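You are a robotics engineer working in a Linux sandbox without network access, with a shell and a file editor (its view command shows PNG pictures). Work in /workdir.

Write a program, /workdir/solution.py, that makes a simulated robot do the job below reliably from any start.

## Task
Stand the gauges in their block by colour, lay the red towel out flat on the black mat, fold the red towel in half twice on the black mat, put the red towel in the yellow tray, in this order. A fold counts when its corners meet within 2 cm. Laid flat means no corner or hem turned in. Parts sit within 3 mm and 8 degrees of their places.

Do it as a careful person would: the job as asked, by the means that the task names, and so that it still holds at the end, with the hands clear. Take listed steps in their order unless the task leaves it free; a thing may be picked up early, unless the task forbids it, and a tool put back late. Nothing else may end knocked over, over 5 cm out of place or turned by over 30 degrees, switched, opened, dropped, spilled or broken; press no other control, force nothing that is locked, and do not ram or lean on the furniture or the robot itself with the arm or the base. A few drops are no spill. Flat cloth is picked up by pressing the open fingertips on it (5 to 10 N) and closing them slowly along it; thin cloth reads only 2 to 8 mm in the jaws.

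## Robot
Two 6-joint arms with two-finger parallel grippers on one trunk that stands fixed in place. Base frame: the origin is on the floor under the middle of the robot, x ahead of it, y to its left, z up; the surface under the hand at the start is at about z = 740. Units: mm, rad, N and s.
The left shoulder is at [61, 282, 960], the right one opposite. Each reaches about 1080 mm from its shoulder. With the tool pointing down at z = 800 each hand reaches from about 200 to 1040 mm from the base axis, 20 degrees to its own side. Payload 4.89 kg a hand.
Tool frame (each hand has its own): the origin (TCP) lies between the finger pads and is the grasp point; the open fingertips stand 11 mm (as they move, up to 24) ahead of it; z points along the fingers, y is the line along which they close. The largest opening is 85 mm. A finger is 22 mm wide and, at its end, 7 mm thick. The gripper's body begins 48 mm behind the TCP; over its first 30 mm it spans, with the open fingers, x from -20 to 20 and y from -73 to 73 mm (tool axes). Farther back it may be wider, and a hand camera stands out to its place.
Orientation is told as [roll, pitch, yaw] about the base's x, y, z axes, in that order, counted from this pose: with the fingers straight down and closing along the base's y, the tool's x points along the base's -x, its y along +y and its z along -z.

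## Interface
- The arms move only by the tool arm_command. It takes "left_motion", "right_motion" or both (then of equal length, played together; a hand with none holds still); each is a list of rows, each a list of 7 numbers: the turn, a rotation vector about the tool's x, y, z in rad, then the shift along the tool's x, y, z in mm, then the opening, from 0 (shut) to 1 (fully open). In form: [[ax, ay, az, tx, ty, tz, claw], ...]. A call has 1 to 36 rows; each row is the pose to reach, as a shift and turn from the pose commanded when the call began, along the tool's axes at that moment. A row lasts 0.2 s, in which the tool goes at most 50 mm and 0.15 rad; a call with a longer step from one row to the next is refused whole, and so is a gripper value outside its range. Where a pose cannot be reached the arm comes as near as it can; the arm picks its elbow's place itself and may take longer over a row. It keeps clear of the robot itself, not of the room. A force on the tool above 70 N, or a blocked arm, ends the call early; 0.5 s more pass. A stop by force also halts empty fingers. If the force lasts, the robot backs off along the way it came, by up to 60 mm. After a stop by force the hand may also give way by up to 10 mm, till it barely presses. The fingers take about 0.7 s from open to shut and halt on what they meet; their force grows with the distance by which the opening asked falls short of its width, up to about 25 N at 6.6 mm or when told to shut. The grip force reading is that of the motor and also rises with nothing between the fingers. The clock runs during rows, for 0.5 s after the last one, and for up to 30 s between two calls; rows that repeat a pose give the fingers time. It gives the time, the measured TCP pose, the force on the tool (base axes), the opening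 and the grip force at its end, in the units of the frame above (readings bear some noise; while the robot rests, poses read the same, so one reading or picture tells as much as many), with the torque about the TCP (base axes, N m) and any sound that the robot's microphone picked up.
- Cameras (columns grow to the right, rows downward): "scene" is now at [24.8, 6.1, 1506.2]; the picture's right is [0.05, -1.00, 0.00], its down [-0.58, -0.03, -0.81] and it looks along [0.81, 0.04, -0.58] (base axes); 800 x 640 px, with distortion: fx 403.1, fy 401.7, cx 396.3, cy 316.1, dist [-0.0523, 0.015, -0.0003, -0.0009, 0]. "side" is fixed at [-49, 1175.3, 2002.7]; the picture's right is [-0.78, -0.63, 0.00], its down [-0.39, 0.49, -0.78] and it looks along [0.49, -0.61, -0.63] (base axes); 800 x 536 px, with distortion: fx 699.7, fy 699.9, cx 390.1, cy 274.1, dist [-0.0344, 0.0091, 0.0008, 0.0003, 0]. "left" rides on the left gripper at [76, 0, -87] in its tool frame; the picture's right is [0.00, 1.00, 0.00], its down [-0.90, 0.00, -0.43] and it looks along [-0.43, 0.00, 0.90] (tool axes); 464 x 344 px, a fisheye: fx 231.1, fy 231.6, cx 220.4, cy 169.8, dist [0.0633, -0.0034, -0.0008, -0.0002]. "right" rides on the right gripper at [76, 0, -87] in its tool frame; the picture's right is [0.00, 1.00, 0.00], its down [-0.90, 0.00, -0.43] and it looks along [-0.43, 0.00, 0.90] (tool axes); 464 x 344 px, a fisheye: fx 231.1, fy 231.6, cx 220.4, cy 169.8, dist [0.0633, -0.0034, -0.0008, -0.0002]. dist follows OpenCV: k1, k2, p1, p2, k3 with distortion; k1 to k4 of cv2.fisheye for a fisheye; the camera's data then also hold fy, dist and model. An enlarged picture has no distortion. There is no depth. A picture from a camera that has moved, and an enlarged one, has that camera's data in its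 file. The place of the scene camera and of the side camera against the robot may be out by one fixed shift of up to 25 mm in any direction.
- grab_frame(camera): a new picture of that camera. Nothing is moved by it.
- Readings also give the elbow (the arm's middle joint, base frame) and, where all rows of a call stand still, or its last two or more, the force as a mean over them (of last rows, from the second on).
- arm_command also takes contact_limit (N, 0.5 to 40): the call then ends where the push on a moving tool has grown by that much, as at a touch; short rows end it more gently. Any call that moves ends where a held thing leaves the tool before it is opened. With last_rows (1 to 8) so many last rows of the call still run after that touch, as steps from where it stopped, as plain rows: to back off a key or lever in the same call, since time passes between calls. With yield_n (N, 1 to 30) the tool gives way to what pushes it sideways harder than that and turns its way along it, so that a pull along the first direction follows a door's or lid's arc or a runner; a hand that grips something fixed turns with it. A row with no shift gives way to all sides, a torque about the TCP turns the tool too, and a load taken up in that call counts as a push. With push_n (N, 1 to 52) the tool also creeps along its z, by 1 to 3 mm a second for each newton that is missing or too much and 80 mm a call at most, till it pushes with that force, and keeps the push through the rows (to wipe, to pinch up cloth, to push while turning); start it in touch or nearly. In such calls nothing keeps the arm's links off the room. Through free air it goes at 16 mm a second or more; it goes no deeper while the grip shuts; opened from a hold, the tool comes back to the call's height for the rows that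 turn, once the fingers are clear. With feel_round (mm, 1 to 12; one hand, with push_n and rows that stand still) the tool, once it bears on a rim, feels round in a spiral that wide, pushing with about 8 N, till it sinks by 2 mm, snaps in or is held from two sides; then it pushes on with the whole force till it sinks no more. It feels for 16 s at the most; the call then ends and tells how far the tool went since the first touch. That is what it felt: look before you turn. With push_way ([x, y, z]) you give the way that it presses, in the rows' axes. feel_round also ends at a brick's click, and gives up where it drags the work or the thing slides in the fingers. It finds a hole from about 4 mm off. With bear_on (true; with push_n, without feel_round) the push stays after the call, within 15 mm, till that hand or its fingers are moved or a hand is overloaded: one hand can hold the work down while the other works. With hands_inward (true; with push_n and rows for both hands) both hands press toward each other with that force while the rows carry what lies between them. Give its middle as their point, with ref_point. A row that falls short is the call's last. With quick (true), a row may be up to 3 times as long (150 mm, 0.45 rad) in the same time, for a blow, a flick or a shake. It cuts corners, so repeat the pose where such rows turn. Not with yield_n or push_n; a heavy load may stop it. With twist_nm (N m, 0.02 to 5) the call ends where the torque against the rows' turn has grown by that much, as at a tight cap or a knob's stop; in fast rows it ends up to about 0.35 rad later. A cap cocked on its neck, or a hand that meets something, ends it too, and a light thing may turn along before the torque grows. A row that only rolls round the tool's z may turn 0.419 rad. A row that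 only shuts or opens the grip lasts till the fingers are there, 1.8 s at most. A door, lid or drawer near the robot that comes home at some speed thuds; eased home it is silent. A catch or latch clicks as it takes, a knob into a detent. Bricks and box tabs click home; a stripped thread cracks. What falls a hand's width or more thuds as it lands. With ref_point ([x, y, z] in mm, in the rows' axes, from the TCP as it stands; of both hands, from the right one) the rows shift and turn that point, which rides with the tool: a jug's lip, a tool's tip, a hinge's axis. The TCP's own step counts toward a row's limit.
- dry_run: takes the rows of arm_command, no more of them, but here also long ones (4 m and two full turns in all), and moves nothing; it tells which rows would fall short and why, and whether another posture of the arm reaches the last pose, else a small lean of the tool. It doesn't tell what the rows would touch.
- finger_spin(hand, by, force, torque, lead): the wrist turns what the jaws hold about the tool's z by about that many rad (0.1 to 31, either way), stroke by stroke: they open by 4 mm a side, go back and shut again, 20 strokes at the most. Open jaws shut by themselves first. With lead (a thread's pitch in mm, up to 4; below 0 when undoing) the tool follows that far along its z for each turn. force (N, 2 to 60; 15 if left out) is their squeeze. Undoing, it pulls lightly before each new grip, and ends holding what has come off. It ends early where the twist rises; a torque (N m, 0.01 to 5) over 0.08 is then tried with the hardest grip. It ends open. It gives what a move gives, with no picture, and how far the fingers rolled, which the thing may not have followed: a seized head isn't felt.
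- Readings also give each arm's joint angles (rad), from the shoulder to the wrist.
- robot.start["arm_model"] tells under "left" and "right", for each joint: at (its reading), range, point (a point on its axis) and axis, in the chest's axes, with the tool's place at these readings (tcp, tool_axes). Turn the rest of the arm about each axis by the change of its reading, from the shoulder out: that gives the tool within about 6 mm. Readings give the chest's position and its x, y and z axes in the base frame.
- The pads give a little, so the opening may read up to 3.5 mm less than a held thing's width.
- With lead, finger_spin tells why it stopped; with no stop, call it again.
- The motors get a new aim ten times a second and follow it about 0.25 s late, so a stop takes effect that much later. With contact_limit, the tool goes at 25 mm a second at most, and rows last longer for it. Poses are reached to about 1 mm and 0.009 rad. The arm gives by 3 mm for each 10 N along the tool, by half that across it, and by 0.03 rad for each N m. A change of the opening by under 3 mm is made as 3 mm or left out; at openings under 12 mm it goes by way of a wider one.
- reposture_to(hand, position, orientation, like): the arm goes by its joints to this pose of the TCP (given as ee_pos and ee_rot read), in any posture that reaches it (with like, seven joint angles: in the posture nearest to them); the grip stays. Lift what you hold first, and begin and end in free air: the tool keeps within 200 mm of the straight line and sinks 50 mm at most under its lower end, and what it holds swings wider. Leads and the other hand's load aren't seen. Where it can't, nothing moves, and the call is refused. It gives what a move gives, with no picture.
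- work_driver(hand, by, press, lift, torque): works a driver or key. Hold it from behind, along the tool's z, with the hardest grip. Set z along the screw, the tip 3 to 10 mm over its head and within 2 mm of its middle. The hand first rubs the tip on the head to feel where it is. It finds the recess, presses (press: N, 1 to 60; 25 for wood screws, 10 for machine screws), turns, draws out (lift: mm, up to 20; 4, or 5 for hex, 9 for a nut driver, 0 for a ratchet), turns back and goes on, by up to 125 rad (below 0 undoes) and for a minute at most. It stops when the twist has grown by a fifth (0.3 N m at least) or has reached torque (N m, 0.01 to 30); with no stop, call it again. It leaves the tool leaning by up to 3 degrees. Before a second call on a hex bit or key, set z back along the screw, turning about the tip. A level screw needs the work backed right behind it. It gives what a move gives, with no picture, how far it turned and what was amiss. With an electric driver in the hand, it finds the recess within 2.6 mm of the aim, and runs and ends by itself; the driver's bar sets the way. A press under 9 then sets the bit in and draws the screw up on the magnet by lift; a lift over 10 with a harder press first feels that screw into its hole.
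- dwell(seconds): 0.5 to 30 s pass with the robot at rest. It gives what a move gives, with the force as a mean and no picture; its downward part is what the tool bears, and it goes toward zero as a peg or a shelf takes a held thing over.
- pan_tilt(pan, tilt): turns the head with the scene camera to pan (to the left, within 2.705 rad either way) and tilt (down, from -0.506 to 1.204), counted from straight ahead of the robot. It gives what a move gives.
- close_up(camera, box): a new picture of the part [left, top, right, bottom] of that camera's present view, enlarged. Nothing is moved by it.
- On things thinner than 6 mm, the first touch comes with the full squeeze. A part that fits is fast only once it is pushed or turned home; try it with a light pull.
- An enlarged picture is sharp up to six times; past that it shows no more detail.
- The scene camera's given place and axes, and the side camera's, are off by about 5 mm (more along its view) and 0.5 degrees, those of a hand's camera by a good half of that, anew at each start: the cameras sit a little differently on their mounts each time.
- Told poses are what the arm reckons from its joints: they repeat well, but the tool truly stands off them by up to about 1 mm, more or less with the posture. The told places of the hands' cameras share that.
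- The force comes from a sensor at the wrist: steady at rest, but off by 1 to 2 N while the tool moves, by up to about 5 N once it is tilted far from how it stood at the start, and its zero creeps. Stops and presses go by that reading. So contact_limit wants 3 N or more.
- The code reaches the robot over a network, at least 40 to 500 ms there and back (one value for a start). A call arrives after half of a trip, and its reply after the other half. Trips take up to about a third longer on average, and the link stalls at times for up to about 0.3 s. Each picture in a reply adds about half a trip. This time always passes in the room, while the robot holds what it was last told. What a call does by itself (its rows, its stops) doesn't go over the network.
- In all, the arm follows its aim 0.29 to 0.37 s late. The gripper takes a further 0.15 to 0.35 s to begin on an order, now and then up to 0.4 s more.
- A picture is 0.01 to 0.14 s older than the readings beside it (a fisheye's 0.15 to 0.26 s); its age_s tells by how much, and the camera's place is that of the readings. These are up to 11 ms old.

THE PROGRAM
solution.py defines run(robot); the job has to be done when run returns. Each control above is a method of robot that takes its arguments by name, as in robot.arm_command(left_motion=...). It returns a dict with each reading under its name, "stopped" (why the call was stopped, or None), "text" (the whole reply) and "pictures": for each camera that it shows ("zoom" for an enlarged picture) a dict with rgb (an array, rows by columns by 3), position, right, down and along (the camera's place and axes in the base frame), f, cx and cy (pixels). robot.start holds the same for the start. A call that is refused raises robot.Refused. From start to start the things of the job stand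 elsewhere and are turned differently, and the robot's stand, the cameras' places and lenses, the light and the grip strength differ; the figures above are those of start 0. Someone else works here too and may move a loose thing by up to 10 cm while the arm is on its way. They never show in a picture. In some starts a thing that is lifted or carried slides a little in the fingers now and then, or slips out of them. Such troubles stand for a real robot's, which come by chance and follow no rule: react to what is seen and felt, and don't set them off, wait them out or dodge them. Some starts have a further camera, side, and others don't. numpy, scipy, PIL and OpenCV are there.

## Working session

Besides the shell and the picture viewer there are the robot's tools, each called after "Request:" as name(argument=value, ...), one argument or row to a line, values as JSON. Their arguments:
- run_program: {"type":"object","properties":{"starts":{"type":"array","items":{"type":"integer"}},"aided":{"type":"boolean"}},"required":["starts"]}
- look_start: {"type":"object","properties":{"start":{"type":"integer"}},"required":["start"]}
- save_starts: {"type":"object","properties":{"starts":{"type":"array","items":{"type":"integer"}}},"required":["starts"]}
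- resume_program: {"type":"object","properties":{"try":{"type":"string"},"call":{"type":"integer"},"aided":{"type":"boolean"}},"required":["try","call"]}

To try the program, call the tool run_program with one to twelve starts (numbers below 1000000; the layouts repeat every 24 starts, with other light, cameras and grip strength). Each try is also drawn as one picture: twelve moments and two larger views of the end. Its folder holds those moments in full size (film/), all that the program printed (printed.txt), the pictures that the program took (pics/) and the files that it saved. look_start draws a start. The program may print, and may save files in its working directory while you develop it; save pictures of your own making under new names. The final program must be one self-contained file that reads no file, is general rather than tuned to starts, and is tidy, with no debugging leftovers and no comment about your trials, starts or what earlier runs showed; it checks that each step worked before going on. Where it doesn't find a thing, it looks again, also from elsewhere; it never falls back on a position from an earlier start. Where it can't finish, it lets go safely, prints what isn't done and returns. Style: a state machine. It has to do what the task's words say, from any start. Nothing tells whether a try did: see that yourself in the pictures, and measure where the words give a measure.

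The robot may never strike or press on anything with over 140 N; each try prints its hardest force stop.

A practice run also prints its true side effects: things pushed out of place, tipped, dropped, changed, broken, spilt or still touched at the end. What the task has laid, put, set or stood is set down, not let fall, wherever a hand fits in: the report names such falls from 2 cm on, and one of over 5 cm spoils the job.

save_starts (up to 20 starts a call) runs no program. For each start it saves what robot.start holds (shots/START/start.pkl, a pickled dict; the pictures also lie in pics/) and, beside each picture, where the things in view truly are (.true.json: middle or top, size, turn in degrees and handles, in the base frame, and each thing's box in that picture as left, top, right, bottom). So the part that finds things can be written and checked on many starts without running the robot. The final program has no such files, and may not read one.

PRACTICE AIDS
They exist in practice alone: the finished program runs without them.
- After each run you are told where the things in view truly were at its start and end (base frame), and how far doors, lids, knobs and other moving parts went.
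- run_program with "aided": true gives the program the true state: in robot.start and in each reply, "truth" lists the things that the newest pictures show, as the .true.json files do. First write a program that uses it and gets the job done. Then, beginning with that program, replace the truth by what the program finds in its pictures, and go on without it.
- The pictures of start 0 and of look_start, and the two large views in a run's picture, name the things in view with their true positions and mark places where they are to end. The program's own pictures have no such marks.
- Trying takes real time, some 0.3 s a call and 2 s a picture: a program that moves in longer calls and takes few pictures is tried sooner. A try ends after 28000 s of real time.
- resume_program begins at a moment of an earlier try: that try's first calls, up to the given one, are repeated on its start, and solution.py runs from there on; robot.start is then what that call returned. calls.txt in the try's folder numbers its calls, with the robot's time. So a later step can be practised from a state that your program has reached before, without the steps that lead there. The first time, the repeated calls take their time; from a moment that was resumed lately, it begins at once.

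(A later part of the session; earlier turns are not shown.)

```bash
cd /workdir; cat src/40_towel_vision.py src/50_towel_work.py
```

```text
# ---------------------------------------------------------------- seeing the towel, the mat and the tray

MAT_TOP = TABLE + 2.0
MAT_HALF = 220.0
TRAY_HALF = 120.0
TRAY_RIM = TABLE + 30.0
TOWEL_SIDE = 328.0
AHEAD = way(0.0)
LEFT = way(np.pi / 2)


class Outline:
    """The largest patch of a colour on a level: a closed line of points 1 mm apart, anticlockwise."""

    def __init__(self, view, colour, low, high, z=MAT_TOP + 1):
        self.grid = level_grid(low, high, 1.0, z)
        patch = (view.read(view.likeness(colour), self.grid) > 0.5).astype(np.uint8)
        patch = cv2.morphologyEx(patch, cv2.MORPH_CLOSE, np.ones((3, 3), np.uint8))
        patch = cv2.morphologyEx(patch, cv2.MORPH_OPEN, np.ones((3, 3), np.uint8))
        lines = cv2.findContours(patch, cv2.RETR_EXTERNAL, cv2.CHAIN_APPROX_NONE)[0]
        line = max(lines, key=cv2.contourArea, default=None)
        if line is None or cv2.contourArea(line) < 3000:
            raise Retry(f"no {colour} patch is in sight")
        self.mask = cv2.drawContours(np.zeros_like(patch), [line], -1, 1, -1)
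        self.area = float(self.mask.sum())
        self.middle = self.grid[self.mask > 0].mean(0)
        self.shade = view.read(np.log(view.rgb.sum(2) + 20.0).astype(np.float32), self.grid)
        points = ndimage.gaussian_filter1d(line[:, 0, ::-1] + np.array(low, float), 1.0, axis=0, mode="wrap")
        if cv2.contourArea(points.astype(np.float32), True) < 0:
            points = points[::-1]
        run = vec(0, np.cumsum(norm(np.diff(points, axis=0))))
        marks = np.arange(0, run[-1], 1.0)
        self.points = np.c_[np.interp(marks, run, points[:, 0]), np.interp(marks, run, points[:, 1]),
                            np.full(len(marks), z)]
        index = np.arange(len(marks))
        self.normals = unit(np.cross(self.at(index + 7) - self.at(index - 7), UP))
        beyond = self.points + self.normals * 3
        hidden = (view.read(view.fingers, beyond, 1.0) > 0.5) | np.any(
            (beyond[:, :2] < low) | (beyond[:, :2] > high), axis=1)
        self.whole = hidden.sum() < 5

    def at(self, index):
        return self.points[np.asarray(index, int) % len(self.points)]

    def nearest(self, point):
        return self.points[norm(self.points - point).argmin()]

    def line(self, first, last):
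        """A straight line through a stretch: a point, its direction from first to last, and the worst miss."""
        points = self.at(np.linspace(first, last, 24))
        centre = points.mean(0)
        along = np.linalg.svd(points - centre)[2][0]
        along = along * np.sign(along @ (points[-1] - points[0]))
        return centre, along, norm(np.cross(points - centre, along)).max()

    def corners(self):
        """The places where the line turns outwards."""
        index = np.arange(len(self.points))
        before, after = self.points - self.at(index - 22), self.at(index + 22) - self.points
        bend = np.arctan2(np.cross(before, after)[:, 2], np.sum(before * after, 1))
        peaks = (bend > min(0.6, 0.9 * bend.max())) & (bend == ndimage.maximum_filter1d(bend, 31, mode="wrap"))
        return [Corner(self, i) for i in index[peaks]]

    def roughness(self, point, radius=75.0):
        """How much folds and ridges mottle the cloth round a point."""
        slope = ndimage.gaussian_gradient_magnitude(self.shade, 1.0)
        inner = (cv2.erode(self.mask, np.ones((9, 9), np.uint8)) > 0) & (norm(self.grid - point) < radius)
        return float(np.sqrt(np.mean(slope[inner] ** 2))) if inner.any() else 1.0


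class Corner:
    """A corner of an outline; its flaw tells how far it is from a clean, square one."""

    def __init__(self, outline, index):
        fits = [outline.line(index + sense * 7, index + sense * 42) for sense in (1, -1)]
        (p, a, _), (q, b, _) = fits
        self.sides = np.array([a, b])
        self.inward = unit(a + b)
        meet = p + a * np.cross(q - p, b)[2] / max(np.cross(a, b)[2], 0.2)
        blunt = norm(meet - outline.at(index))
        self.place = meet if blunt < 6 else outline.at(index)
        self.flaw = abs(np.arcsin(np.clip(a @ b, -1, 1))) / 0.25 + max(f[2] for f in fits) / 3 + blunt / 7


class Quad:
    """Straight lines through the far, left, near and right side of an outline.

    Corner k is where side k meets the next one.
    """

    def __init__(self, outline):
        self.outline = outline
        self.yaw = np.angle(np.sum((outline.normals[:, 0] + 1j * outline.normals[:, 1]) ** 4)) / 4
        offsets = outline.points - outline.middle
        lines = []
        for k in range(4):
            out, along = way(self.yaw + k * np.pi / 2), way(self.yaw + (k + 1) * np.pi / 2)
            depth = offsets @ out
            on = (outline.normals @ out > 0.9) & (depth > depth.max() - 35)
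            slopes, fit = np.c_[np.ones(on.sum()), offsets[on] @ along], np.zeros(2)
            weights = np.ones(on.sum())
            for _ in range(6):
                fit = solve_robustly(slopes, depth[on] - depth.max(), weights, 50.0, [0.1, 3e3])[0]
                weights = 0.02 + ramp(depth[on] - depth.max() - slopes @ fit, -4, -1)
            lines.append(vec((out - along * fit[1])[:2], depth.max() + fit[0]))
        pairs = [np.array([lines[k], lines[(k + 1) % 4]]) for k in range(4)]
        self.corners = np.array([outline.middle + vec(np.linalg.solve(p[:, :2], p[:, 2]), 0) for p in pairs])
        self.centre = self.corners.mean(0)
        self.lengths = norm(self.corners - np.roll(self.corners, 1, axis=0))
        self.gaps = self.corners - [outline.nearest(corner) for corner in self.corners]
        polygon = self.corners[:, :2].astype(np.float32)
        self.bulge = max(abs(cv2.pointPolygonTest(polygon, tuple(p[:2]), True)) for p in outline.points[::4])

    def side(self, k):
        """The middle of a side, on the outline itself, and the side's outward direction."""
        first, last = self.corners[k - 1], self.corners[k]
        along, middle = unit(last - first), (first + last) / 2
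        out = np.cross(along, UP)
        offsets = self.outline.points - middle
        near = (abs(offsets @ along) < 30) & (abs(offsets @ out) < 40)
        return middle + out * (np.median(offsets[near] @ out) if near.any() else 0.0), out

    def missing(self):
        """For each corner, the way from the cloth to where that corner of the open towel belongs."""
        ways = self.gaps.copy()
        rough = [self.outline.roughness(corner) for corner in self.corners]
        for k in range(4):
            end, other = (k, k - 1) if rough[k] > rough[k - 1] else (k - 1, k)
            ways[end] += unit(self.corners[end] - self.corners[other]) * max(0.0, TOWEL_SIDE - self.lengths[k])
        return ways


def find_mat(view, low, high):
    """The middle of the black mat, or None."""
    step = 4.0
    span = int(MAT_HALF / step) + 6
    grid = level_grid(np.array(low) - span * step, np.array(high) + span * step, step, MAT_TOP)
    dark = (view.read(view.likeness("mat"), grid, 0.5) - 0.5).astype(np.float32)
    edge = abs(level_grid([-span * step] * 2, [(span + 0.5) * step] * 2, step, 0)).max(-1) - MAT_HALF
    shape = np.where(edge > 0, -1.0, np.where(edge > -24, 1.0, 0.1)).astype(np.float32)
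    scores = cv2.matchTemplate(dark, shape, cv2.TM_CCORR) / (0.5 * abs(shape).sum())
    i, j = np.unravel_index(scores.argmax(), scores.shape)
    return grid[i + span, j + span] if scores[i, j] > 0.3 else None


def find_tray(view, low, high):
    """The tray's middle, and the direction into it over the rim that faces the robot."""
    outline = Outline(view, "yellow", low, high, (TABLE + TRAY_RIM) / 2)
    centre, size, angle = cv2.minAreaRect(outline.points[:, :2].astype(np.float32))
    log('tray', np.array(centre), np.array(size), float(np.degrees(wrap(np.radians(angle), np.pi / 2))), outline.whole, truth(None, 'towel tray'))
    if not 2 * TRAY_HALF - 25 < min(size) <= max(size) < 2 * TRAY_HALF + 85:
        raise Retry("the tray is not in clear view")
    return vec(centre, MAT_TOP), way(wrap(np.radians(angle), np.pi / 2))


# ---------------------------------------------------------------- handling cloth

CORNER_GRIPS = ((24, 38.0), (30, 48.0), (36, 58.0))
PRESS = 7.0


def bearing_of(hand, spot):
    return heading(spot[:2] - (60, 420 * SIDE[hand]))


def fingertips_at(hand, spot, yaw, opening=0.0, level=False):
    """The most upright pose that reaches a spot with the fingertips; level keeps both tips equally high."""
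    outwards = way(bearing_of(hand, spot))
    towards = way(yaw) * np.sign(way(yaw) @ outwards) if level else outwards
    for lean in np.arange(0, 0.85 if level else 1.3, 0.04):
        axes = turn(np.cross(towards, UP), lean) @ tool(yaw)
        place = spot - axes[:, 2] * tip_ahead(opening) + UP * 11 * abs(axes[2, 0])
        if spare_reach(hand, place, axes) > 10:
            return place, axes
    raise Retry("a part of the towel is out of reach")


def on_fingertip_edge(spot, yaw, lean, opening):
    """The leaning pose whose fingertips lie level with a spot and begin there, as seen along yaw."""
    axes = tool(yaw, lean)
    lower = way(yaw) * 22 + axes[:, 0] * 11 if lean < 0 else -axes[:, 0] * 11
    return spot + lower - axes[:, 2] * tip_ahead(opening), axes


class ClothHands:
    """Both hands as tools for cloth: they look, pinch, carry, rub and let go."""

    def __init__(self, rig):
        self.rig = rig
        self.yaw = dict.fromkeys(HANDS, 0.0)
        self.twist = dict.fromkeys(HANDS, 0.0)

    def park(self, *hands):
        paths = {}
        for hand in hands:
            here, place = self.rig.aim[hand][0], vec(490, SIDE[hand] * 590, 1020)
            if norm(here - place) > 10:
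                paths[hand] = [(vec(here[:2], max(here[2], 900)), None, None), (place, tool(), None)]
        if paths:
            self.rig.move(paths)

    def overhead(self, hand, centre, half):
        """A picture of a patch of the table, from as straight above as the hand's reach allows."""
        for slant, aside in ((s, a) for s in np.arange(0.25, 1.0, 0.1) for a in (0, 50, 100, 150)):
            place, axes = viewpoint(centre + LEFT * SIDE[hand] * aside, 2.05 * half, 0.0, slant)
            if spare_reach(hand, place, axes) > 8:
                break
        self.rig.travel(hand, place, axes, FULL_OPEN, settle=2)
        return self.rig.zoom(hand, box_around(centre, vec(half, half + 20, 0)))

    def watch(self, hand, centre, half):
        """The towel's outline; if the picture cuts it off, another is taken from farther away."""
        for half in (half, half + 50):
            centre = vec(centre[:2], MAT_TOP)
            view = self.overhead(hand, centre, half)
            outline = Outline(view, "towel", centre[:2] - half - 50, centre[:2] + half + 50)
            log('outline', hand, round(outline.area / TOWEL_SIDE ** 2, 3), outline.whole, tnote())
            if outline.whole or any(self.holds(other) for other in HANDS):
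                break
            centre = (outline.points.min(0) + outline.points.max(0)) / 2
        return outline

    def holds(self, hand):
        return self.rig.opening[hand] == 0 and self.rig.width(hand) > 0.5

    def tips(self, hand):
        place, axes = self.rig.measured(hand)
        return place + axes[:, 2] * tip_ahead(0) - UP * 11 * abs(axes[2, 0])

    def hover(self, poses, height=5.0):
        """Bring each hand from above to just over its (place, axes, opening)."""
        aim = self.rig.aim
        self.rig.move({hand: [(vec(aim[hand][0][:2], max(aim[hand][0][2], 870)), None, None),
                              (vec(place[:2], 870), axes, opening), HOLD, (place + UP * height, axes, None)]
                       for hand, (place, axes, opening) in poses.items()}, settle=2)
        for hand, (place, _, _) in poses.items():
            if norm((self.rig.measured(hand)[0] - place)[:2]) > 6:
                raise Retry("a hand did not get to the towel")

    def press(self, paths, force=PRESS, step=4.0, stay=False):
        """Follow paths while bearing on the cloth; with stay the push lasts after the move."""
        rig = self.rig
        poses = rig.rows(paths, step)
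        reply = rig.play(poses, push_n=force, bear_on=stay)
        for hand, track in poses.items():
            rig.aim[hand] = (rig.measured(hand)[0], track[-1][1])
        return reply

    def gather(self, hands):
        """Press the open fingertips on the cloth, close them and lift a little; tells whether all hold."""
        rig = self.rig
        shares = vec(np.ones(7), np.linspace(1, 0, 9)[1:], np.zeros(3))
        openings = {hand: rig.opening[hand] for hand in hands}
        for _ in range(3):
            reply = self.press({hand: [(None, None, opening * share) for share in shares]
                                for hand, opening in openings.items()})
            if not reply["stopped"]:
                break
            openings = {hand: rig.width(hand) for hand in hands}
            rig.opening.update(openings)
        rig.move({hand: [(rig.aim[hand][0] + UP * 15, None, 0.0)] for hand in hands}, step=10, settle=1)
        log('pinched', [(h, self.tips(h).round(), rig.width(h)) for h in hands], tnote())
        return all(self.holds(hand) for hand in hands)

    def pinch(self, grips, height=5.0):
        """Pinch with each hand at its (spot, yaw, opening)."""
        self.hover({hand: (*fingertips_at(hand, spot, yaw, opening, True), opening)
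                    for hand, (spot, yaw, opening) in grips.items()}, height)
        self.yaw.update({hand: yaw for hand, (_, yaw, _) in grips.items()})
        return self.gather(list(grips))

    def corner_grip(self, hand, corner, size, body=1):
        """A grip that closes along one hem of a corner; body is +1 if the towel is to lie beyond the hands."""
        inset, opening = CORNER_GRIPS[size % len(CORNER_GRIPS)]
        for twist in np.array([-1, 1, 3]) * SIDE[hand] * body * np.pi / 4:
            yaw, bend = heading(corner.inward) + twist, wrap(twist, np.pi)
            spot = (corner.place + way(heading(corner.inward) - bend) * inset
                    + way(heading(corner.inward) + bend) * 16)
            try:
                if norm(split(fingertips_at(hand, spot, yaw, opening, True)[1])[1]) < 0.6:
                    self.twist[hand] = twist
                    return spot, yaw, opening
            except Retry:
                continue
        return None

    def carry(self, poses):
        """Play rows with cloth in the fingers, and go on after a stop that left the grip as it was."""
        rig = self.rig
        for _ in range(4):
            stopped = rig.play(poses)["stopped"]
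            if not all(self.holds(hand) for hand in poses):
                raise Retry("the towel has slipped from the fingers")
            if not stopped:
                return
            log('carry stopped', stopped)
            if max(norm(rig.force(hand)) for hand in poses) > 20:
                break
            done = np.argmin(sum(norm(np.array([pose[0] for pose in track]) - rig.aim[hand][0])
                                 for hand, track in poses.items()))
            poses = rig.rows({hand: track[done:] for hand, track in poses.items()}, 48.0)
        raise Retry("something is in the way of the hands")

    def move_tips(self, routes, step=30.0, settle=0):
        """Carry the cloth through spots, each hand at the yaw that is set for it."""
        self.carry(self.rig.rows({hand: [(*fingertips_at(hand, spot, self.yaw[hand]), None) for spot in spots]
                                  for hand, spots in routes.items()}, step, settle))

    def release(self, *hands, opening=FULL_OPEN):
        """Open the fingers, give the cloth time to settle, and lift the hands straight up."""
        rig = self.rig
        rig.move({hand: [(None, None, opening)] for hand in hands}, settle=6)
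        rig.move({hand: [(rig.aim[hand][0] + UP * 70, None, None)] for hand in hands}, step=20)

    def rub(self, strokes, force=5.0, stay=False):
        """Press the closed fingertips on the cloth and draw them from one spot to another."""
        self.park(*(hand for hand in HANDS if hand not in strokes and self.rig.aim[hand][0][2] > 820))
        poses = {}
        for hand, (start, end) in strokes.items():
            far = max((start, end), key=lambda spot: norm(spot[:2] - (60, 420 * SIDE[hand])))
            place, axes = fingertips_at(hand, far, bearing_of(hand, far), 0.0, True)
            poses[hand] = (place + start - far, axes, 0.0)
        self.hover(poses)
        self.press({hand: [HOLD] * 6 + [(self.rig.aim[hand][0] + end - start, None, None)] + [HOLD] * 2
                    for hand, (start, end) in strokes.items()}, force, 6.0, stay)
        if not stay:
            self.lift(*strokes)

    def lift(self, *hands):
        self.rig.move({hand: [(self.rig.aim[hand][0] + UP * z, None, None) for z in (15, 80)] for hand in hands},
                      step=30)

    def scoop(self, hand, edge, out):
        """Pinch a folded edge: one fingertip stays on the cloth while the other shoves the edge towards it."""
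        rig, opening = self.rig, 46.0
        self.yaw[hand] = heading(out) + np.pi / 2
        axes = turn(np.cross(UP, out), 0.13) @ tool(self.yaw[hand])
        outer = axes[:, 1] * np.sign(axes[:, 1] @ out) * opening / 2
        place = vec((edge + out * 5)[:2], MAT_TOP) - axes[:, 2] * tip_ahead(opening) - outer
        if spare_reach(hand, place, axes) < 8:
            return self.pinch({hand: (edge - out * 14, heading(out), 56.0)})
        self.hover({hand: (place, axes, opening)}, 3.0)
        self.press({hand: [HOLD] * 8}, stay=True)
        start = rig.aim[hand][0]
        self.press({hand: [(start - out * opening / 2 * (1 - share), None, opening * share)
                           for share in vec(np.linspace(1, 0, 15)[1:], 0, 0, 0)]})
        rig.go(hand, rig.aim[hand][0] + UP * 12, opening=0.0, step=10, settle=2)
        log('scooped', rig.width(hand), tnote())
        return self.holds(hand)
```

```bash
cd /workdir; cat src/55_towel_work.py src/60_job.py src/dev_hook.py src/y1.py; cat dev/sl.py dev/strip.py dev/build.sh
```

```text
# ---------------------------------------------------------------- working with the towel

TRAIL = 115.0


class TowelWork(ClothHands):
    """Spreads the towel on the mat, folds it twice and lays it in the tray."""

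    def __init__(self, rig):
        super().__init__(rig)
        self.mat = self.tray = None
        self.side = TOWEL_SIDE
        self.crease = -LEFT
        self.misses = 0
        self.remedies = np.zeros(4, int)

    # -- looking

    def look_around(self):
        self.park(*HANDS)
        return self.rig.look("scene")

    def find_mat(self):
        """Find the mat from the head, measure it with the left hand, and correct the head's place by it."""
        rough = find_mat(self.look_around(), (680, -350), (1020, 400))
        if rough is None:
            raise Retry("the black mat is not in sight")
        self.mat = find_mat(self.overhead("left", rough, 250), rough[:2] - 60, rough[:2] + 60)
        if self.mat is None:
            raise Retry("the black mat is not in clear view")
        self.rig.seat["scene"][:3] += self.rig.views["scene"].axes.T @ (self.mat - rough)
        log('mat', rough, self.mat, truth(None, 'black mat'))

    def find_towel(self):
        """The towel's outline, wherever it lies on the table."""
        rough = Outline(self.look_around(), "towel", (520, -850), (1300, 750), TABLE + 8)
        low, high = rough.points.min(0), rough.points.max(0)
        hand = "left" if rough.middle[1] > self.mat[1] - 220 else "right"
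        return self.watch(hand, (low + high) / 2, max(150.0, (high - low)[0] / 2 + 35, (high - low)[1] / 2))

    def watch_mat(self, centre, half=205):
        self.park("right")
        return self.watch("left", centre, half)

    # -- opening the towel

    def caught(self, success):
        self.misses = 0 if success else self.misses + 1
        if not success:
            raise Retry("the fingers did not catch the towel")

    def trail(self, corners):
        """Hang the towel from a corner and draw it over the table; returns its outline, and its tail."""
        grips = [corner for corner in corners if self.corner_grip("right", corner, self.misses)]
        if not grips:
            raise Retry("the towel is out of reach")
        self.park("left")
        corner = grips[self.misses // 2 % len(grips)]
        self.caught(self.pinch({"right": self.corner_grip("right", corner, self.misses)}, 10.0))
        y = min(self.mat[1], 30.0)
        self.move_tips({"right": [vec(self.tips("right")[:2], 950)]}, 40)
        self.yaw["right"] = np.pi / 2 + self.twist["right"]
        self.move_tips({"right": [vec(720, self.tips("right")[1], 1190), vec(730, y + 110, 1190)]}, 40, 3)
        self.move_tips({"right": [vec(740, y + 20, 1055), vec(750, y - 130, 895), vec(760, y - 310, 770)]}, 25, 2)
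        outline = self.watch("left", vec(770, y - 50), 195)
        tail = int(norm(outline.points - self.tips("right")).argmax())
        log('tail', norm(outline.at(tail) - self.tips('right')))
        return outline, tail

    def take_corner(self, outline):
        """Get one of the towel's own corners into the right hand: only then does it trail at full length."""
        corners = sorted(outline.corners(), key=lambda c: c.flaw)
        for last in (False, False, True):
            outline, tail = self.trail(corners)
            if last or norm(outline.at(tail) - self.tips("right")) > 1.22 * TOWEL_SIDE:
                return outline, tail
            self.release("right")
            corners = sorted(outline.corners(), key=lambda c: norm(c.place - outline.at(tail)) + 8 * c.flaw)

    def next_corner(self, outline):
        """The corner that is most likely next to the held one, and how doubtful that is."""
        held = self.tips("right")

        def doubt(corner):
            reach = held - corner.place
            return (corner.flaw + abs(norm(reach[:2]) - TOWEL_SIDE + 22) / 25
                    + norm(corner.sides - unit(reach)).min() / 0.4)
        corner = min(outline.corners(), key=doubt)
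        log('next corner', corner.place, corner.flaw, doubt(corner), norm(held - corner.place))
        return corner, doubt(corner)

    def swing_out(self, outline, tail):
        """Lift a hem near the tail too, and lay the towel so that a corner next to the held one trails."""
        held, options = self.tips("right"), []
        for sense in (1, -1):
            index = tail + sense * np.arange(45, 160, 5)
            outward = outline.normals[index % len(outline.points)]
            facing = np.sum(outward * unit(outline.at(index) - held), axis=1)
            good = int(np.cumprod(facing > 0.45).sum())
            k = max(good - 8, 0)
            options.append((min(good, 15) - sense * 2, outline.at(index[k]), -outward[k]))
        _, point, inward = max(options, key=lambda option: option[0])
        log('hem options', [(o[0], o[1].round()) for o in options])
        yaw = -0.5 + wrap(heading(inward) + 0.5, np.pi)
        self.caught(self.pinch({"left": (point + inward * 18, yaw, 50.0)}))
        span, y = norm(self.tips("left") - self.tips("right")) - 8, self.mat[1] - 10
        self.move_tips({hand: [vec(self.tips(hand)[:2], 880)] for hand in HANDS})
        self.sweep(span, y, [(650, 1060), (650, 1060), (650, 1020), (760, 920), (890, 810), (940, 772)])
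        self.release("left")
        return self.watch("left", vec(790, y + 10), 195)

    def sweep(self, span, y, course, step=25.0):
        """Carry the held edge, span wide, along a course of (x, z)."""
        self.move_tips({hand: [vec(x, y + SIDE[hand] * span / 2, z) for x, z in course] for hand in HANDS},
                       step, 2)

    def open_up(self, outline):
        """From any heap to two neighbouring corners in the hands."""
        outline, tail = self.take_corner(outline)
        corner, doubt = self.next_corner(outline)
        if doubt > 2.0 or not self.corner_grip("left", corner, 0):
            outline = self.swing_out(outline, tail)
        for size in range(len(CORNER_GRIPS)):
            grip = self.corner_grip("left", self.next_corner(outline)[0], size)
            if grip and self.pinch({"left": grip}):
                return
            self.release("left")
            outline = self.watch("left", outline.middle, 195)
        raise Retry("the fingers did not catch a second corner")

    def best_hem(self, outline):
        """Two clean corners within reach with a hem between them, and the side on which the towel lies."""
        corners, pairs = outline.corners(), []
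        for a, b in ((a, b) for a in corners for b in corners if a is not b):
            length, along = norm(b.place - a.place), unit(b.place - a.place)
            flaw = (max(a.flaw, b.flaw) + abs(length - TOWEL_SIDE) / 25
                    + (norm(a.sides[0] - along) + norm(b.sides[1] + along)) / 0.7)
            for body, pair in ((1, (a, b)), (-1, (b, a))):
                crossed = along[1] * body + 1
                if flaw < 2.4 and crossed < 1.3 and all(self.corner_grip(h, c, 0, body) for h, c in zip(HANDS, pair)):
                    pairs.append((flaw + crossed, pair, body))
        log('hems', [(round(p[0], 1), p[2]) for p in pairs])
        return min(pairs, key=lambda p: p[0])[1:] if pairs else None

    def take_hem(self, pair, body):
        self.park("left")
        grips = {hand: self.corner_grip(hand, corner, self.misses, body) for hand, corner in zip(HANDS, pair)}
        self.caught(all(grips.values()) and self.pinch(grips))

    def lay_out(self, body):
        """Hang the towel from the held hem, stretch that and draw it onto the mat; returns the outline."""
        rig, (x, y) = self.rig, self.mat[:2]
        self.move_tips({hand: [vec(self.tips(hand)[:2], 880)] for hand in HANDS})
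        for hand in HANDS:
            self.yaw[hand] = heading(AHEAD * body - LEFT * SIDE[hand]) + self.twist[hand]
        self.sweep(235, y, [(780, 1100)], 35)
        rig.move({hand: [(rig.aim[hand][0] + LEFT * SIDE[hand] * 42, None, None)] for hand in HANDS},
                 step=3, contact_limit=3)
        span = self.tips("left")[1] - self.tips("right")[1] - 5
        log('stretched', span, rig.force('left'), rig.force('right'), tnote())
        rig.zoom('scene', box_around(vec(780, y, 930), np.array([0, 220, 200])))
        first = x + (135 if body > 0 else -215)
        self.sweep(span, y, [(first - body * along, z) for along, z in (
            (0, 1100), (0, 1100), (0, 1045), (100, 945), (230, 825), (295, 772), (345, 760))])
        self.release(*HANDS)
        self.remedies[:] = 0
        return self.watch_mat(vec(first - body * 205, y))

    # -- smoothing

    def is_flat(self, quad):
        log('quad', quad.corners[:, :2].round().tolist(), 'len', quad.lengths.round(), 'gap', norm(quad.gaps).round(), 'bulge', quad.bulge,
            'rough', (1000 * np.array([quad.outline.roughness(c) for c in quad.corners])).round(1))
        return (quad.outline.whole and quad.lengths.min() > TOWEL_SIDE - 10 and quad.bulge < 7
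                and norm(quad.gaps).max() < 7)

    def is_placed(self, quad):
        return (abs(quad.yaw) < 0.3 and abs(quad.corners - self.mat)[:, :2].max() < MAT_HALF - 8
                and quad.centre[0] < self.mat[0] + 25)

    def can_smooth(self, quad):
        return (quad.outline.area > 0.74 * TOWEL_SIDE ** 2 and norm(quad.missing()).max() < 90
                and self.remedies.max() < 4)

    def pull(self, quad, corners, shift, yaw=0.0):
        """Press on corners of the towel, and slide it by a shift and a turn."""
        strokes = {}
        for k in corners:
            start = quad.corners[k] - quad.gaps[k] + unit(quad.centre - quad.corners[k]) * 24
            end = quad.centre + shift + turn(UP, yaw) @ (start - quad.centre)
            strokes["left" if k < 2 else "right"] = (start, end)
        self.rub(strokes)

    def smooth(self, quad):
        """Work on the worst corner: pull the towel off what is turned under, or stroke out what lies on top."""
        missing = quad.missing()
        k = int(norm(missing).argmax())
        depth, out = norm(missing[k]), unit(quad.corners[k] - quad.centre)
        mate = 3 - k
        pair = [k, mate] if norm(missing[mate]) > max(8, depth / 2) else [k]
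        log('smooth', k, pair, missing[:, :2].round().tolist(), self.remedies)
        if self.remedies[k] % 2 == 0:
            away = -unit(sum(unit(quad.corners[i] - quad.centre) for i in pair))
            self.pull(quad, [(i + 2) % 4 for i in pair], away * min(2 * depth + 25, 80))
        else:
            hand, other = HANDS if k < 2 else HANDS[::-1]
            tip = quad.corners[k] - quad.gaps[k]
            pin = quad.centre - out * 150
            self.rub({other: (pin, pin)}, 12.0, stay=True)
            self.rub({hand: (tip - out * min(1.5 * depth + 30, 90), tip + out * min(depth + 6, 60))}, 4.0)
            self.lift(other)
            pair = [k]
        self.remedies[pair] += 1
        return self.watch_mat(quad.centre)

    def place(self, quad):
        """Slide the flat towel to the middle of the mat."""
        shift = vec(self.mat[:2] - quad.centre[:2] - (15, 0), 0)
        shift *= min(1.0, 110 / norm(shift))
        self.pull(quad, (0, 3) if shift[0] > 0 else (1, 2), shift, -np.clip(quad.yaw, -0.25, 0.25))
        return self.watch_mat(quad.centre + shift)

    # -- folding

    def fold_once(self, quad):
        """Lift the middles of the side hems, so that the halves hang together, and lay them down."""
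        self.side = quad.lengths.mean()
        sides = dict(zip(HANDS, (quad.side(1), quad.side(3))))
        across = unit(sides["left"][0] - sides["right"][0])
        self.caught(self.pinch({hand: (middle - across * SIDE[hand] * 22, heading(-across * SIDE[hand]), 56.0)
                                for hand, (middle, _) in sides.items()}, 3.0))
        span = norm(self.tips("left") - self.tips("right")) - 1
        self.move_tips({hand: [vec(self.tips(hand)[:2], 925)] for hand in HANDS}, 25)
        self.yaw = {hand: -SIDE[hand] * np.pi / 2 for hand in HANDS}
        x, y = self.mat[0] - 195, self.mat[1]
        self.sweep(span, y, [(x, 925)] * 4 + [(x, 880), (x + 60, 820), (x + 125, 772), (x + 160, 760)])
        self.release(*HANDS)
        return self.watch_mat(vec(x + 100, y), 160)

    def is_folded_once(self, quad):
        log('once', quad.corners[:, :2].round().tolist(), 'len', quad.lengths.round(), 'gap', norm(quad.gaps).round(), 'bulge', quad.bulge, self.side)
        hem = quad.outline.points - quad.side(0)[0]
        return (abs(quad.lengths[[1, 3]] - self.side / 2 - 3).max() < 9 and quad.bulge < 11
                and abs(quad.lengths[[0, 2]] - self.side).max() < 14)

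    def take_both_layers(self, hand, hem, inward):
        """Push the upper layer back from the hem, and rock the fingertips onto the lower one."""
        yaw, opening = heading(inward), 56.0
        spot = vec((hem - inward * 10)[:2], MAT_TOP + 6)
        place, axes = on_fingertip_edge(spot, yaw, -0.25, opening)
        self.hover({hand: (place, axes, opening)}, 0.0)
        self.press({hand: [HOLD] * 7 + [(place + inward * 22, None, None), HOLD]}, 6.0, stay=True)
        spot = spot + self.rig.aim[hand][0] - place
        self.press({hand: [(*on_fingertip_edge(spot, yaw, lean, opening), None)
                           for lean in (-0.125, 0, 0.125, 0.25, 0.375, 0.5)] + [HOLD] * 2}, 6.0, 48.0, stay=True)

    def fold_again(self, quad):
        """Lift the middles of the crease and of both hems, and lay the halves down to the right."""
        rig = self.rig
        crease, hem = quad.side(0)[0], quad.side(2)[0]
        inward = unit(crease - hem)
        far, near = HANDS[::-1] if quad.centre[1] < 5 else HANDS
        self.park("left")
        self.take_both_layers(near, hem, inward)
        axes = tool(heading(inward) + np.pi)
        self.hover({far: (crease - inward * 13 + UP * 3 - axes[:, 2] * tip_ahead(60), axes, 60.0)}, 3.0)
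        self.caught(self.gather(HANDS))
        for hand in HANDS:
            p, a = rig.measured(hand); rig.zoom(hand, box_around(p + a[:, 2] * 22, np.array([34, 34, 20])))
        self.crease = np.cross(inward, UP)
        self.carry(rig.rows({hand: [(rig.aim[hand][0] + self.crease * along + UP * up, None, None) for along, up in (
            (0, 90), (0, 168), (-40, 168), (-40, 168), (-40, 123), (20, 63), (85, 15), (120, 3))]
            for hand in HANDS}, 25, 2))
        self.release(*HANDS)
        self.park(*HANDS)
        return self.watch_mat(quad.centre + self.crease * 60, 140)

    def is_folded_twice(self, quad):
        log('twice', quad.corners[:, :2].round().tolist(), 'len', quad.lengths.round(), 'gap', norm(quad.gaps).round(), 'bulge', quad.bulge, quad.outline.area / self.side ** 2)
        return 0.2 < quad.outline.area / self.side ** 2 < 0.3

    # -- the tray

    def watch_tray(self, near):
        """Measure the tray with the left hand's camera, which stays clear of the right arm's way."""
        sight = near - vec(700, self.mat[1] + 130, 1100)
        place, axes = viewpoint(near, norm(sight), heading(sight), np.arctan2(norm(sight[:2]), -sight[2]))
        if norm(self.rig.aim["left"][0] - place) > 30:
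            self.rig.travel("left", place, axes, FULL_OPEN, settle=2)
        return find_tray(self.rig.zoom("left", box_around(near, vec(230, 230, 0))), near[:2] - 290, near[:2] + 290)

    def stow(self, quad):
        """Take the packet by its last crease and draw it over the rim into the tray."""
        rig = self.rig
        edge, out = max((quad.side(k) for k in range(4)), key=lambda side: side[1] @ self.crease)
        tray, inward = self.watch_tray(self.tray)
        self.caught(self.scoop("right", edge, out))
        twist = wrap(self.yaw["right"] - heading(out))

        def draw(course, step):
            self.carry(rig.rows({"right": [(*fingertips_at("right", spot, heading(ahead) + twist), None)
                                           for spot, ahead in course]}, step, 2))
            self.crease = course[-1][1]

        first, last = self.tips("right") - out * TRAIL, tray - inward * (TRAY_HALF + 25 + TRAIL)
        if (first - last) @ inward < 30 or abs(np.cross(first - last, inward)[2]) > 100:
            bow, t = norm((last - first)[:2]) * 0.4, np.linspace(0, 1, 191)[:, None]
            curve = ((1 - t) ** 3 * first + 3 * (1 - t) ** 2 * t * (first + out * bow)
                     + 3 * (1 - t) * t ** 2 * (last - inward * bow / 2) + t ** 3 * last) * [1, 1, 0]
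            aheads = unit(np.gradient(curve, axis=0))[10::10]
            spots = curve[10::10] + aheads * TRAIL
            spots[:, 2] = MAT_TOP + 20 + 40 * ramp(norm(spots - spots[-1]), 70, 0)
            draw(list(zip(spots, aheads)), 20)
            before = tray
            tray, inward = self.watch_tray(tray)
            if norm(tray - before) > 15:
                draw([(tray - inward * along + UP * 60, inward) for along in (TRAY_HALF + 70, TRAY_HALF + 25)], 20)
        self.tray = tray
        done = (self.tips("right") - tray) @ inward
        draw([(tray + inward * along + UP * up, inward)
              for along, up in ((-90, 63), (-30, 43), (25, 26), (62, 18)) if along > min(done, 61)], 15)
        self.release("right", opening=36.0)
        self.park("left")
        return self.watch("right", tray, 165)

    def is_stowed(self, outline):
        tray, inward = self.tray, self.crease
        local = (outline.points - tray) @ turn(UP, heading(inward))
        log('stowed', local.min(0), local.max(0), outline.area / self.side ** 2)
        return abs(local[:, :2]).max() < TRAY_HALF + 12


# ---------------------------------------------------------------- the job

class Job:
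    """A state machine: each state is a method that does one step, checks it and returns the next state."""

    STEPS = ("the gauges are not all standing in their block", "the towel has not been laid out flat",
             "the towel is not folded twice", "the towel is not in the tray")

    def __init__(self, robot):
        self.rig = Rig(robot)
        self.gauges, self.towel = GaugeWork(self.rig), TowelWork(self.rig)
        self.outline, self.done, self.body = None, 0, 1
        # For each state: how often it may be entered, and where to go on if it meets something unexpected.
        self.states = {
            self.find_places: (3, self.find_places),
            self.survey_gauges: (25, self.survey_gauges),
            self.move_gauge: (50, self.survey_gauges),
            self.check_gauges: (5, self.survey_gauges),
            self.find_towel: (25, self.find_towel),
            self.judge_towel: (80, self.find_towel),
            self.open_towel: (9, self.find_towel),
            self.lay_towel: (12, self.find_towel),
            self.smooth_towel: (45, self.find_towel),
            self.fold_once: (6, self.find_towel),
            self.fold_again: (6, self.find_towel),
            self.find_packet: (5, self.find_packet),
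            self.stow_towel: (5, self.find_packet)}

    def run(self, state=None):
        state, visits = state or self.find_places, dict.fromkeys(self.states, 0)
        while state is not None:
            limit, fallback = self.states[state]
            visits[state] += 1
            if visits[state] > limit:
                raise Failed(f"the step {state.__name__} keeps going wrong")
            log('STATE', state.__name__)
            try:
                state = state()
            except (Retry, self.rig.robot.Refused) as trouble:
                log('RETRY', trouble)
                self.let_go()
                state = fallback

    def let_go(self):
        """Lower whatever the hands hold until it rests, open them and lift them clear."""
        rig = self.rig
        low = [hand for hand in HANDS if rig.aim[hand][0][2] < 850 or self.towel.holds(hand)]
        for hand in low:
            rig.aim[hand] = rig.measured(hand)
        held = [hand for hand in low if self.towel.holds(hand)]
        if held:
            rig.move({hand: [(vec(rig.aim[hand][0][:2], min(rig.aim[hand][0][2], 880)), None, None)]
                      for hand in held}, step=30)
            rig.move({hand: [(vec(rig.aim[hand][0][:2], TABLE + 42 - 30 * (rig.width(hand) > 13)), None, None)]
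                      for hand in held}, step=5, contact_limit=4)
            rig.move({hand: [(None, None, min(FULL_OPEN, rig.width(hand) + 36))] for hand in held}, settle=6)
        if low:
            rig.move({hand: [(vec(rig.aim[hand][0][:2], 880), None, None)] for hand in low}, step=20)

    # -- the gauges

    def find_places(self):
        rig, towel = self.rig, self.towel
        towel.park(*HANDS)
        rig.call("pan_tilt", pan=0.0, tilt=0.72)
        scene = rig.look("scene")
        rig.balance("scene", scene, (620, -500), (1050, 550))
        rig.balance("right", rig.views["right"], (600, -700), (1050, 700))
        self.gauges.find_block(scene)
        towel.find_mat()
        return self.survey_gauges

    def survey_gauges(self):
        self.gauges.survey()
        return self.move_gauge

    def move_gauge(self):
        gauge = self.gauges.choose()
        if gauge is None:
            return self.check_gauges
        self.gauges.handle(gauge)
        return self.move_gauge

    def check_gauges(self):
        if not self.gauges.check_block():
            return self.survey_gauges
        self.done = 1
        return self.find_towel

    # -- the towel

    def find_towel(self):
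        self.done = 1
        self.outline = self.towel.find_towel()
        return self.judge_towel

    def judge_towel(self):
        quad = Quad(self.outline)
        if self.towel.is_flat(quad) and self.towel.is_placed(quad):
            self.done = 2
            return self.fold_once
        return self.smooth_towel if self.towel.can_smooth(quad) else self.open_towel

    def open_towel(self):
        hem = self.towel.best_hem(self.outline)
        if hem:
            self.towel.take_hem(*hem)
        else:
            self.towel.open_up(self.outline)
        self.body = hem[1] if hem else 1
        return self.lay_towel

    def lay_towel(self):
        self.outline = self.towel.lay_out(self.body)
        return self.judge_towel

    def smooth_towel(self):
        quad = Quad(self.outline)
        self.outline = self.towel.place(quad) if self.towel.is_flat(quad) else self.towel.smooth(quad)
        return self.judge_towel

    def fold_once(self):
        self.outline = self.towel.fold_once(Quad(self.outline))
        return self.fold_again if self.towel.is_folded_once(Quad(self.outline)) else self.judge_towel

    def fold_again(self):
        self.outline = self.towel.fold_again(Quad(self.outline))
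        if not self.towel.is_folded_twice(Quad(self.outline)):
            return self.judge_towel
        self.done = 3
        return self.find_packet

    def find_packet(self):
        self.towel.tray = find_tray(self.towel.look_around(), (650, -850), (1400, self.towel.mat[1]))[0]
        self.outline = self.towel.find_towel()
        return self.stow_towel

    def stow_towel(self):
        self.outline = self.towel.stow(Quad(self.outline))
        if not self.towel.is_stowed(self.outline):
            return self.stow_towel
        self.done = 4
        return None


# ---- development only
import time as _time, pickle as _pickle, traceback as _tb, os as _os
_REC = []
_T0 = _time.time()
def log(*a):
    with open('log.txt', 'a') as f:
        f.write(f"[{_REC[-1]['n'] if _REC else 0} t={_REC[-1]['reply'].get('clock') if _REC else 0} w={_time.time()-_T0:.0f}] " + ' '.join(np.array2string(x, precision=2, suppress_small=True, separator=',').replace('\n', '') if isinstance(x, np.ndarray) else (f'{x:.2f}' if isinstance(x, float) else str(x)) for x in a) + '\n')
def truth(rig, name=None):
    for r in reversed(_REC):
        t = r['reply'].get('truth') or []
        t = t.get('things', []) if isinstance(t, dict) else t
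        for x in t:
            if x['name'] == name: return x
class _Spy:
    def __init__(s, robot):
        s._r = robot; s.start = robot.start; s.Refused = robot.Refused; s._keep('start', {}, robot.start)
    def _keep(s, name, args, reply):
        r = {k: v for k, v in reply.items() if k != 'pictures'}
        r['pictures'] = {c: {k: (cv2.imencode('.png', v)[1] if k == 'rgb' and _KEEP else None if k == 'rgb' else v) for k, v in p.items()} for c, p in reply.get('pictures', {}).items()}
        _REC.append(dict(n=len(_REC), name=name, args=args, reply=r, wall=_time.time() - _T0))
    def __getattr__(s, name):
        def f(**a):
            r = getattr(s._r, name)(**a); s._keep(name, a, r); return r
        return f
_KEEP = False
_run = run
def run(robot):
    try:
        _run(_Spy(robot))
    except Exception:
        log(_tb.format_exc()); print(_tb.format_exc()[-600:])
    finally:
        _pickle.dump(_REC, open('rec.pkl', 'wb'))
def describe(rig, g, colour=None):
    t = truth(rig, (colour or (g.colour if g else '')) + ' pin gauge')
    out = [] if g is None else [g.centre, 'tilt', float(np.degrees(g.tilt)), 'head', float(np.degrees(heading(g.axis))), 'score', float(g.score)]
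    if t: out += ['| true', (g.centre - g.axis * 10 - t['centre']) if g else np.array(t['centre']), t['tilt']]
    return out or [None]
def tnote():
    t = truth(None, 'red towel')
    return f"| {np.array(t['own_corners']).astype(int).tolist()} {t['lies_open']}".replace(', ', ',') if t else ''
def run(robot):
    job=Job(robot); job.find_places()
    for s,n in ((job.open_towel,3),(job.smooth_towel,10),(job.find_towel,6),(job.fold_once,1),(job.fold_again,1),(job.stow_towel,2)): job.states[s]=(n,job.states[s][1])
    try: job.run(job.find_towel)
    except Failed as e: log('FAILED',e); print(e)
    print('done',job.done)
"""short log: sl.py run [first last] ; drops corner truth unless T=1"""
import sys,re,os
run=sys.argv[1]; lo=int(sys.argv[2]) if len(sys.argv)>2 else 0; hi=int(sys.argv[3]) if len(sys.argv)>3 else 10**6
skip=os.environ.get('SKIP',r'^(STATE|block|mat |quad|hems \[\]|hem options)'); only=os.environ.get('ONLY'); out=[]
for l in open(f'/workdir/runs/{run}/log.txt'):
    m=re.match(r'\[(\d+) t=\S+ w=\d+\] (.*)',l)
    if not m: out.append(l.strip()); continue
    n,t=int(m[1]),m[2]
    if not lo<=n<=hi or (only and not re.search(only,t)) or (not only and re.search(skip,t)): continue
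    t=re.sub(r'array|np\.float64|np\.int64|[()\']','',t); t=re.sub(r'(\d)\.0*(?=[ ,\]]|$)',r'\1',t); t=re.sub(r'(\.\d\d)\d+',r'\1',t); t=re.sub(r' +',' ',t).replace(', ',',').replace('[ ','[')
    if not os.environ.get('T'): t=re.sub(r'\| \[\[.*?\]\] ','|',t)
    t=t.replace('outline left','oL').replace('outline right','oR').replace(' True','').replace('pinched','P').replace('left','L').replace('right','R')
    out.append(f'{n} {t}')
print('==',run,('\n' if os.environ.get('T') else '; ').join(out))
"""strip.py out cols size run[:first[:last]] ... : zoom pictures labelled with the call number"""
import sys,cv2,numpy as np; sys.path.insert(0,'/workdir/dev'); import recs
out,cols,size=sys.argv[1],int(sys.argv[2]),int(sys.argv[3]); tiles=[]
for a in sys.argv[4:]:
    p=a.split(':'); R=recs.load(p[0]); lo=int(p[1]) if len(p)>1 and p[1] else 1; hi=int(p[2]) if len(p)>2 else 10**6; row=[]
    for r in R[lo:hi+1]:
        z=r['reply']['pictures'].get('zoom')
        if z and 'file' in z:
            im=cv2.imread(z['file']); h,w=im.shape[:2]; im=im[:,(w-h)//2:(w+h)//2]
            if r['args']['camera']!='scene': im=im[::-1,::-1]
            im=cv2.resize(im,(size,size),interpolation=cv2.INTER_AREA)
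            cv2.putText(im,f"{p[0].split('start')[1]}:{r['n']}{r['args']['camera'][0]}",(2,14),0,0.5,(0,0,0),3); cv2.putText(im,f"{p[0].split('start')[1]}:{r['n']}{r['args']['camera'][0]}",(2,14),0,0.5,(0,255,255),1); row.append(im)
    tiles+=row
tiles+=[np.zeros_like(tiles[0])]*(-len(tiles)%cols)
cv2.imwrite(out,np.vstack([np.hstack(tiles[i:i+cols]) for i in range(0,len(tiles),cols)]))
#!/bin/bash
# usage: build.sh main-file(s)
cd /workdir; cat src/[1-6]*.py "$@" src/dev_hook.py > solution.py; python3 -m py_compile solution.py && echo built
```

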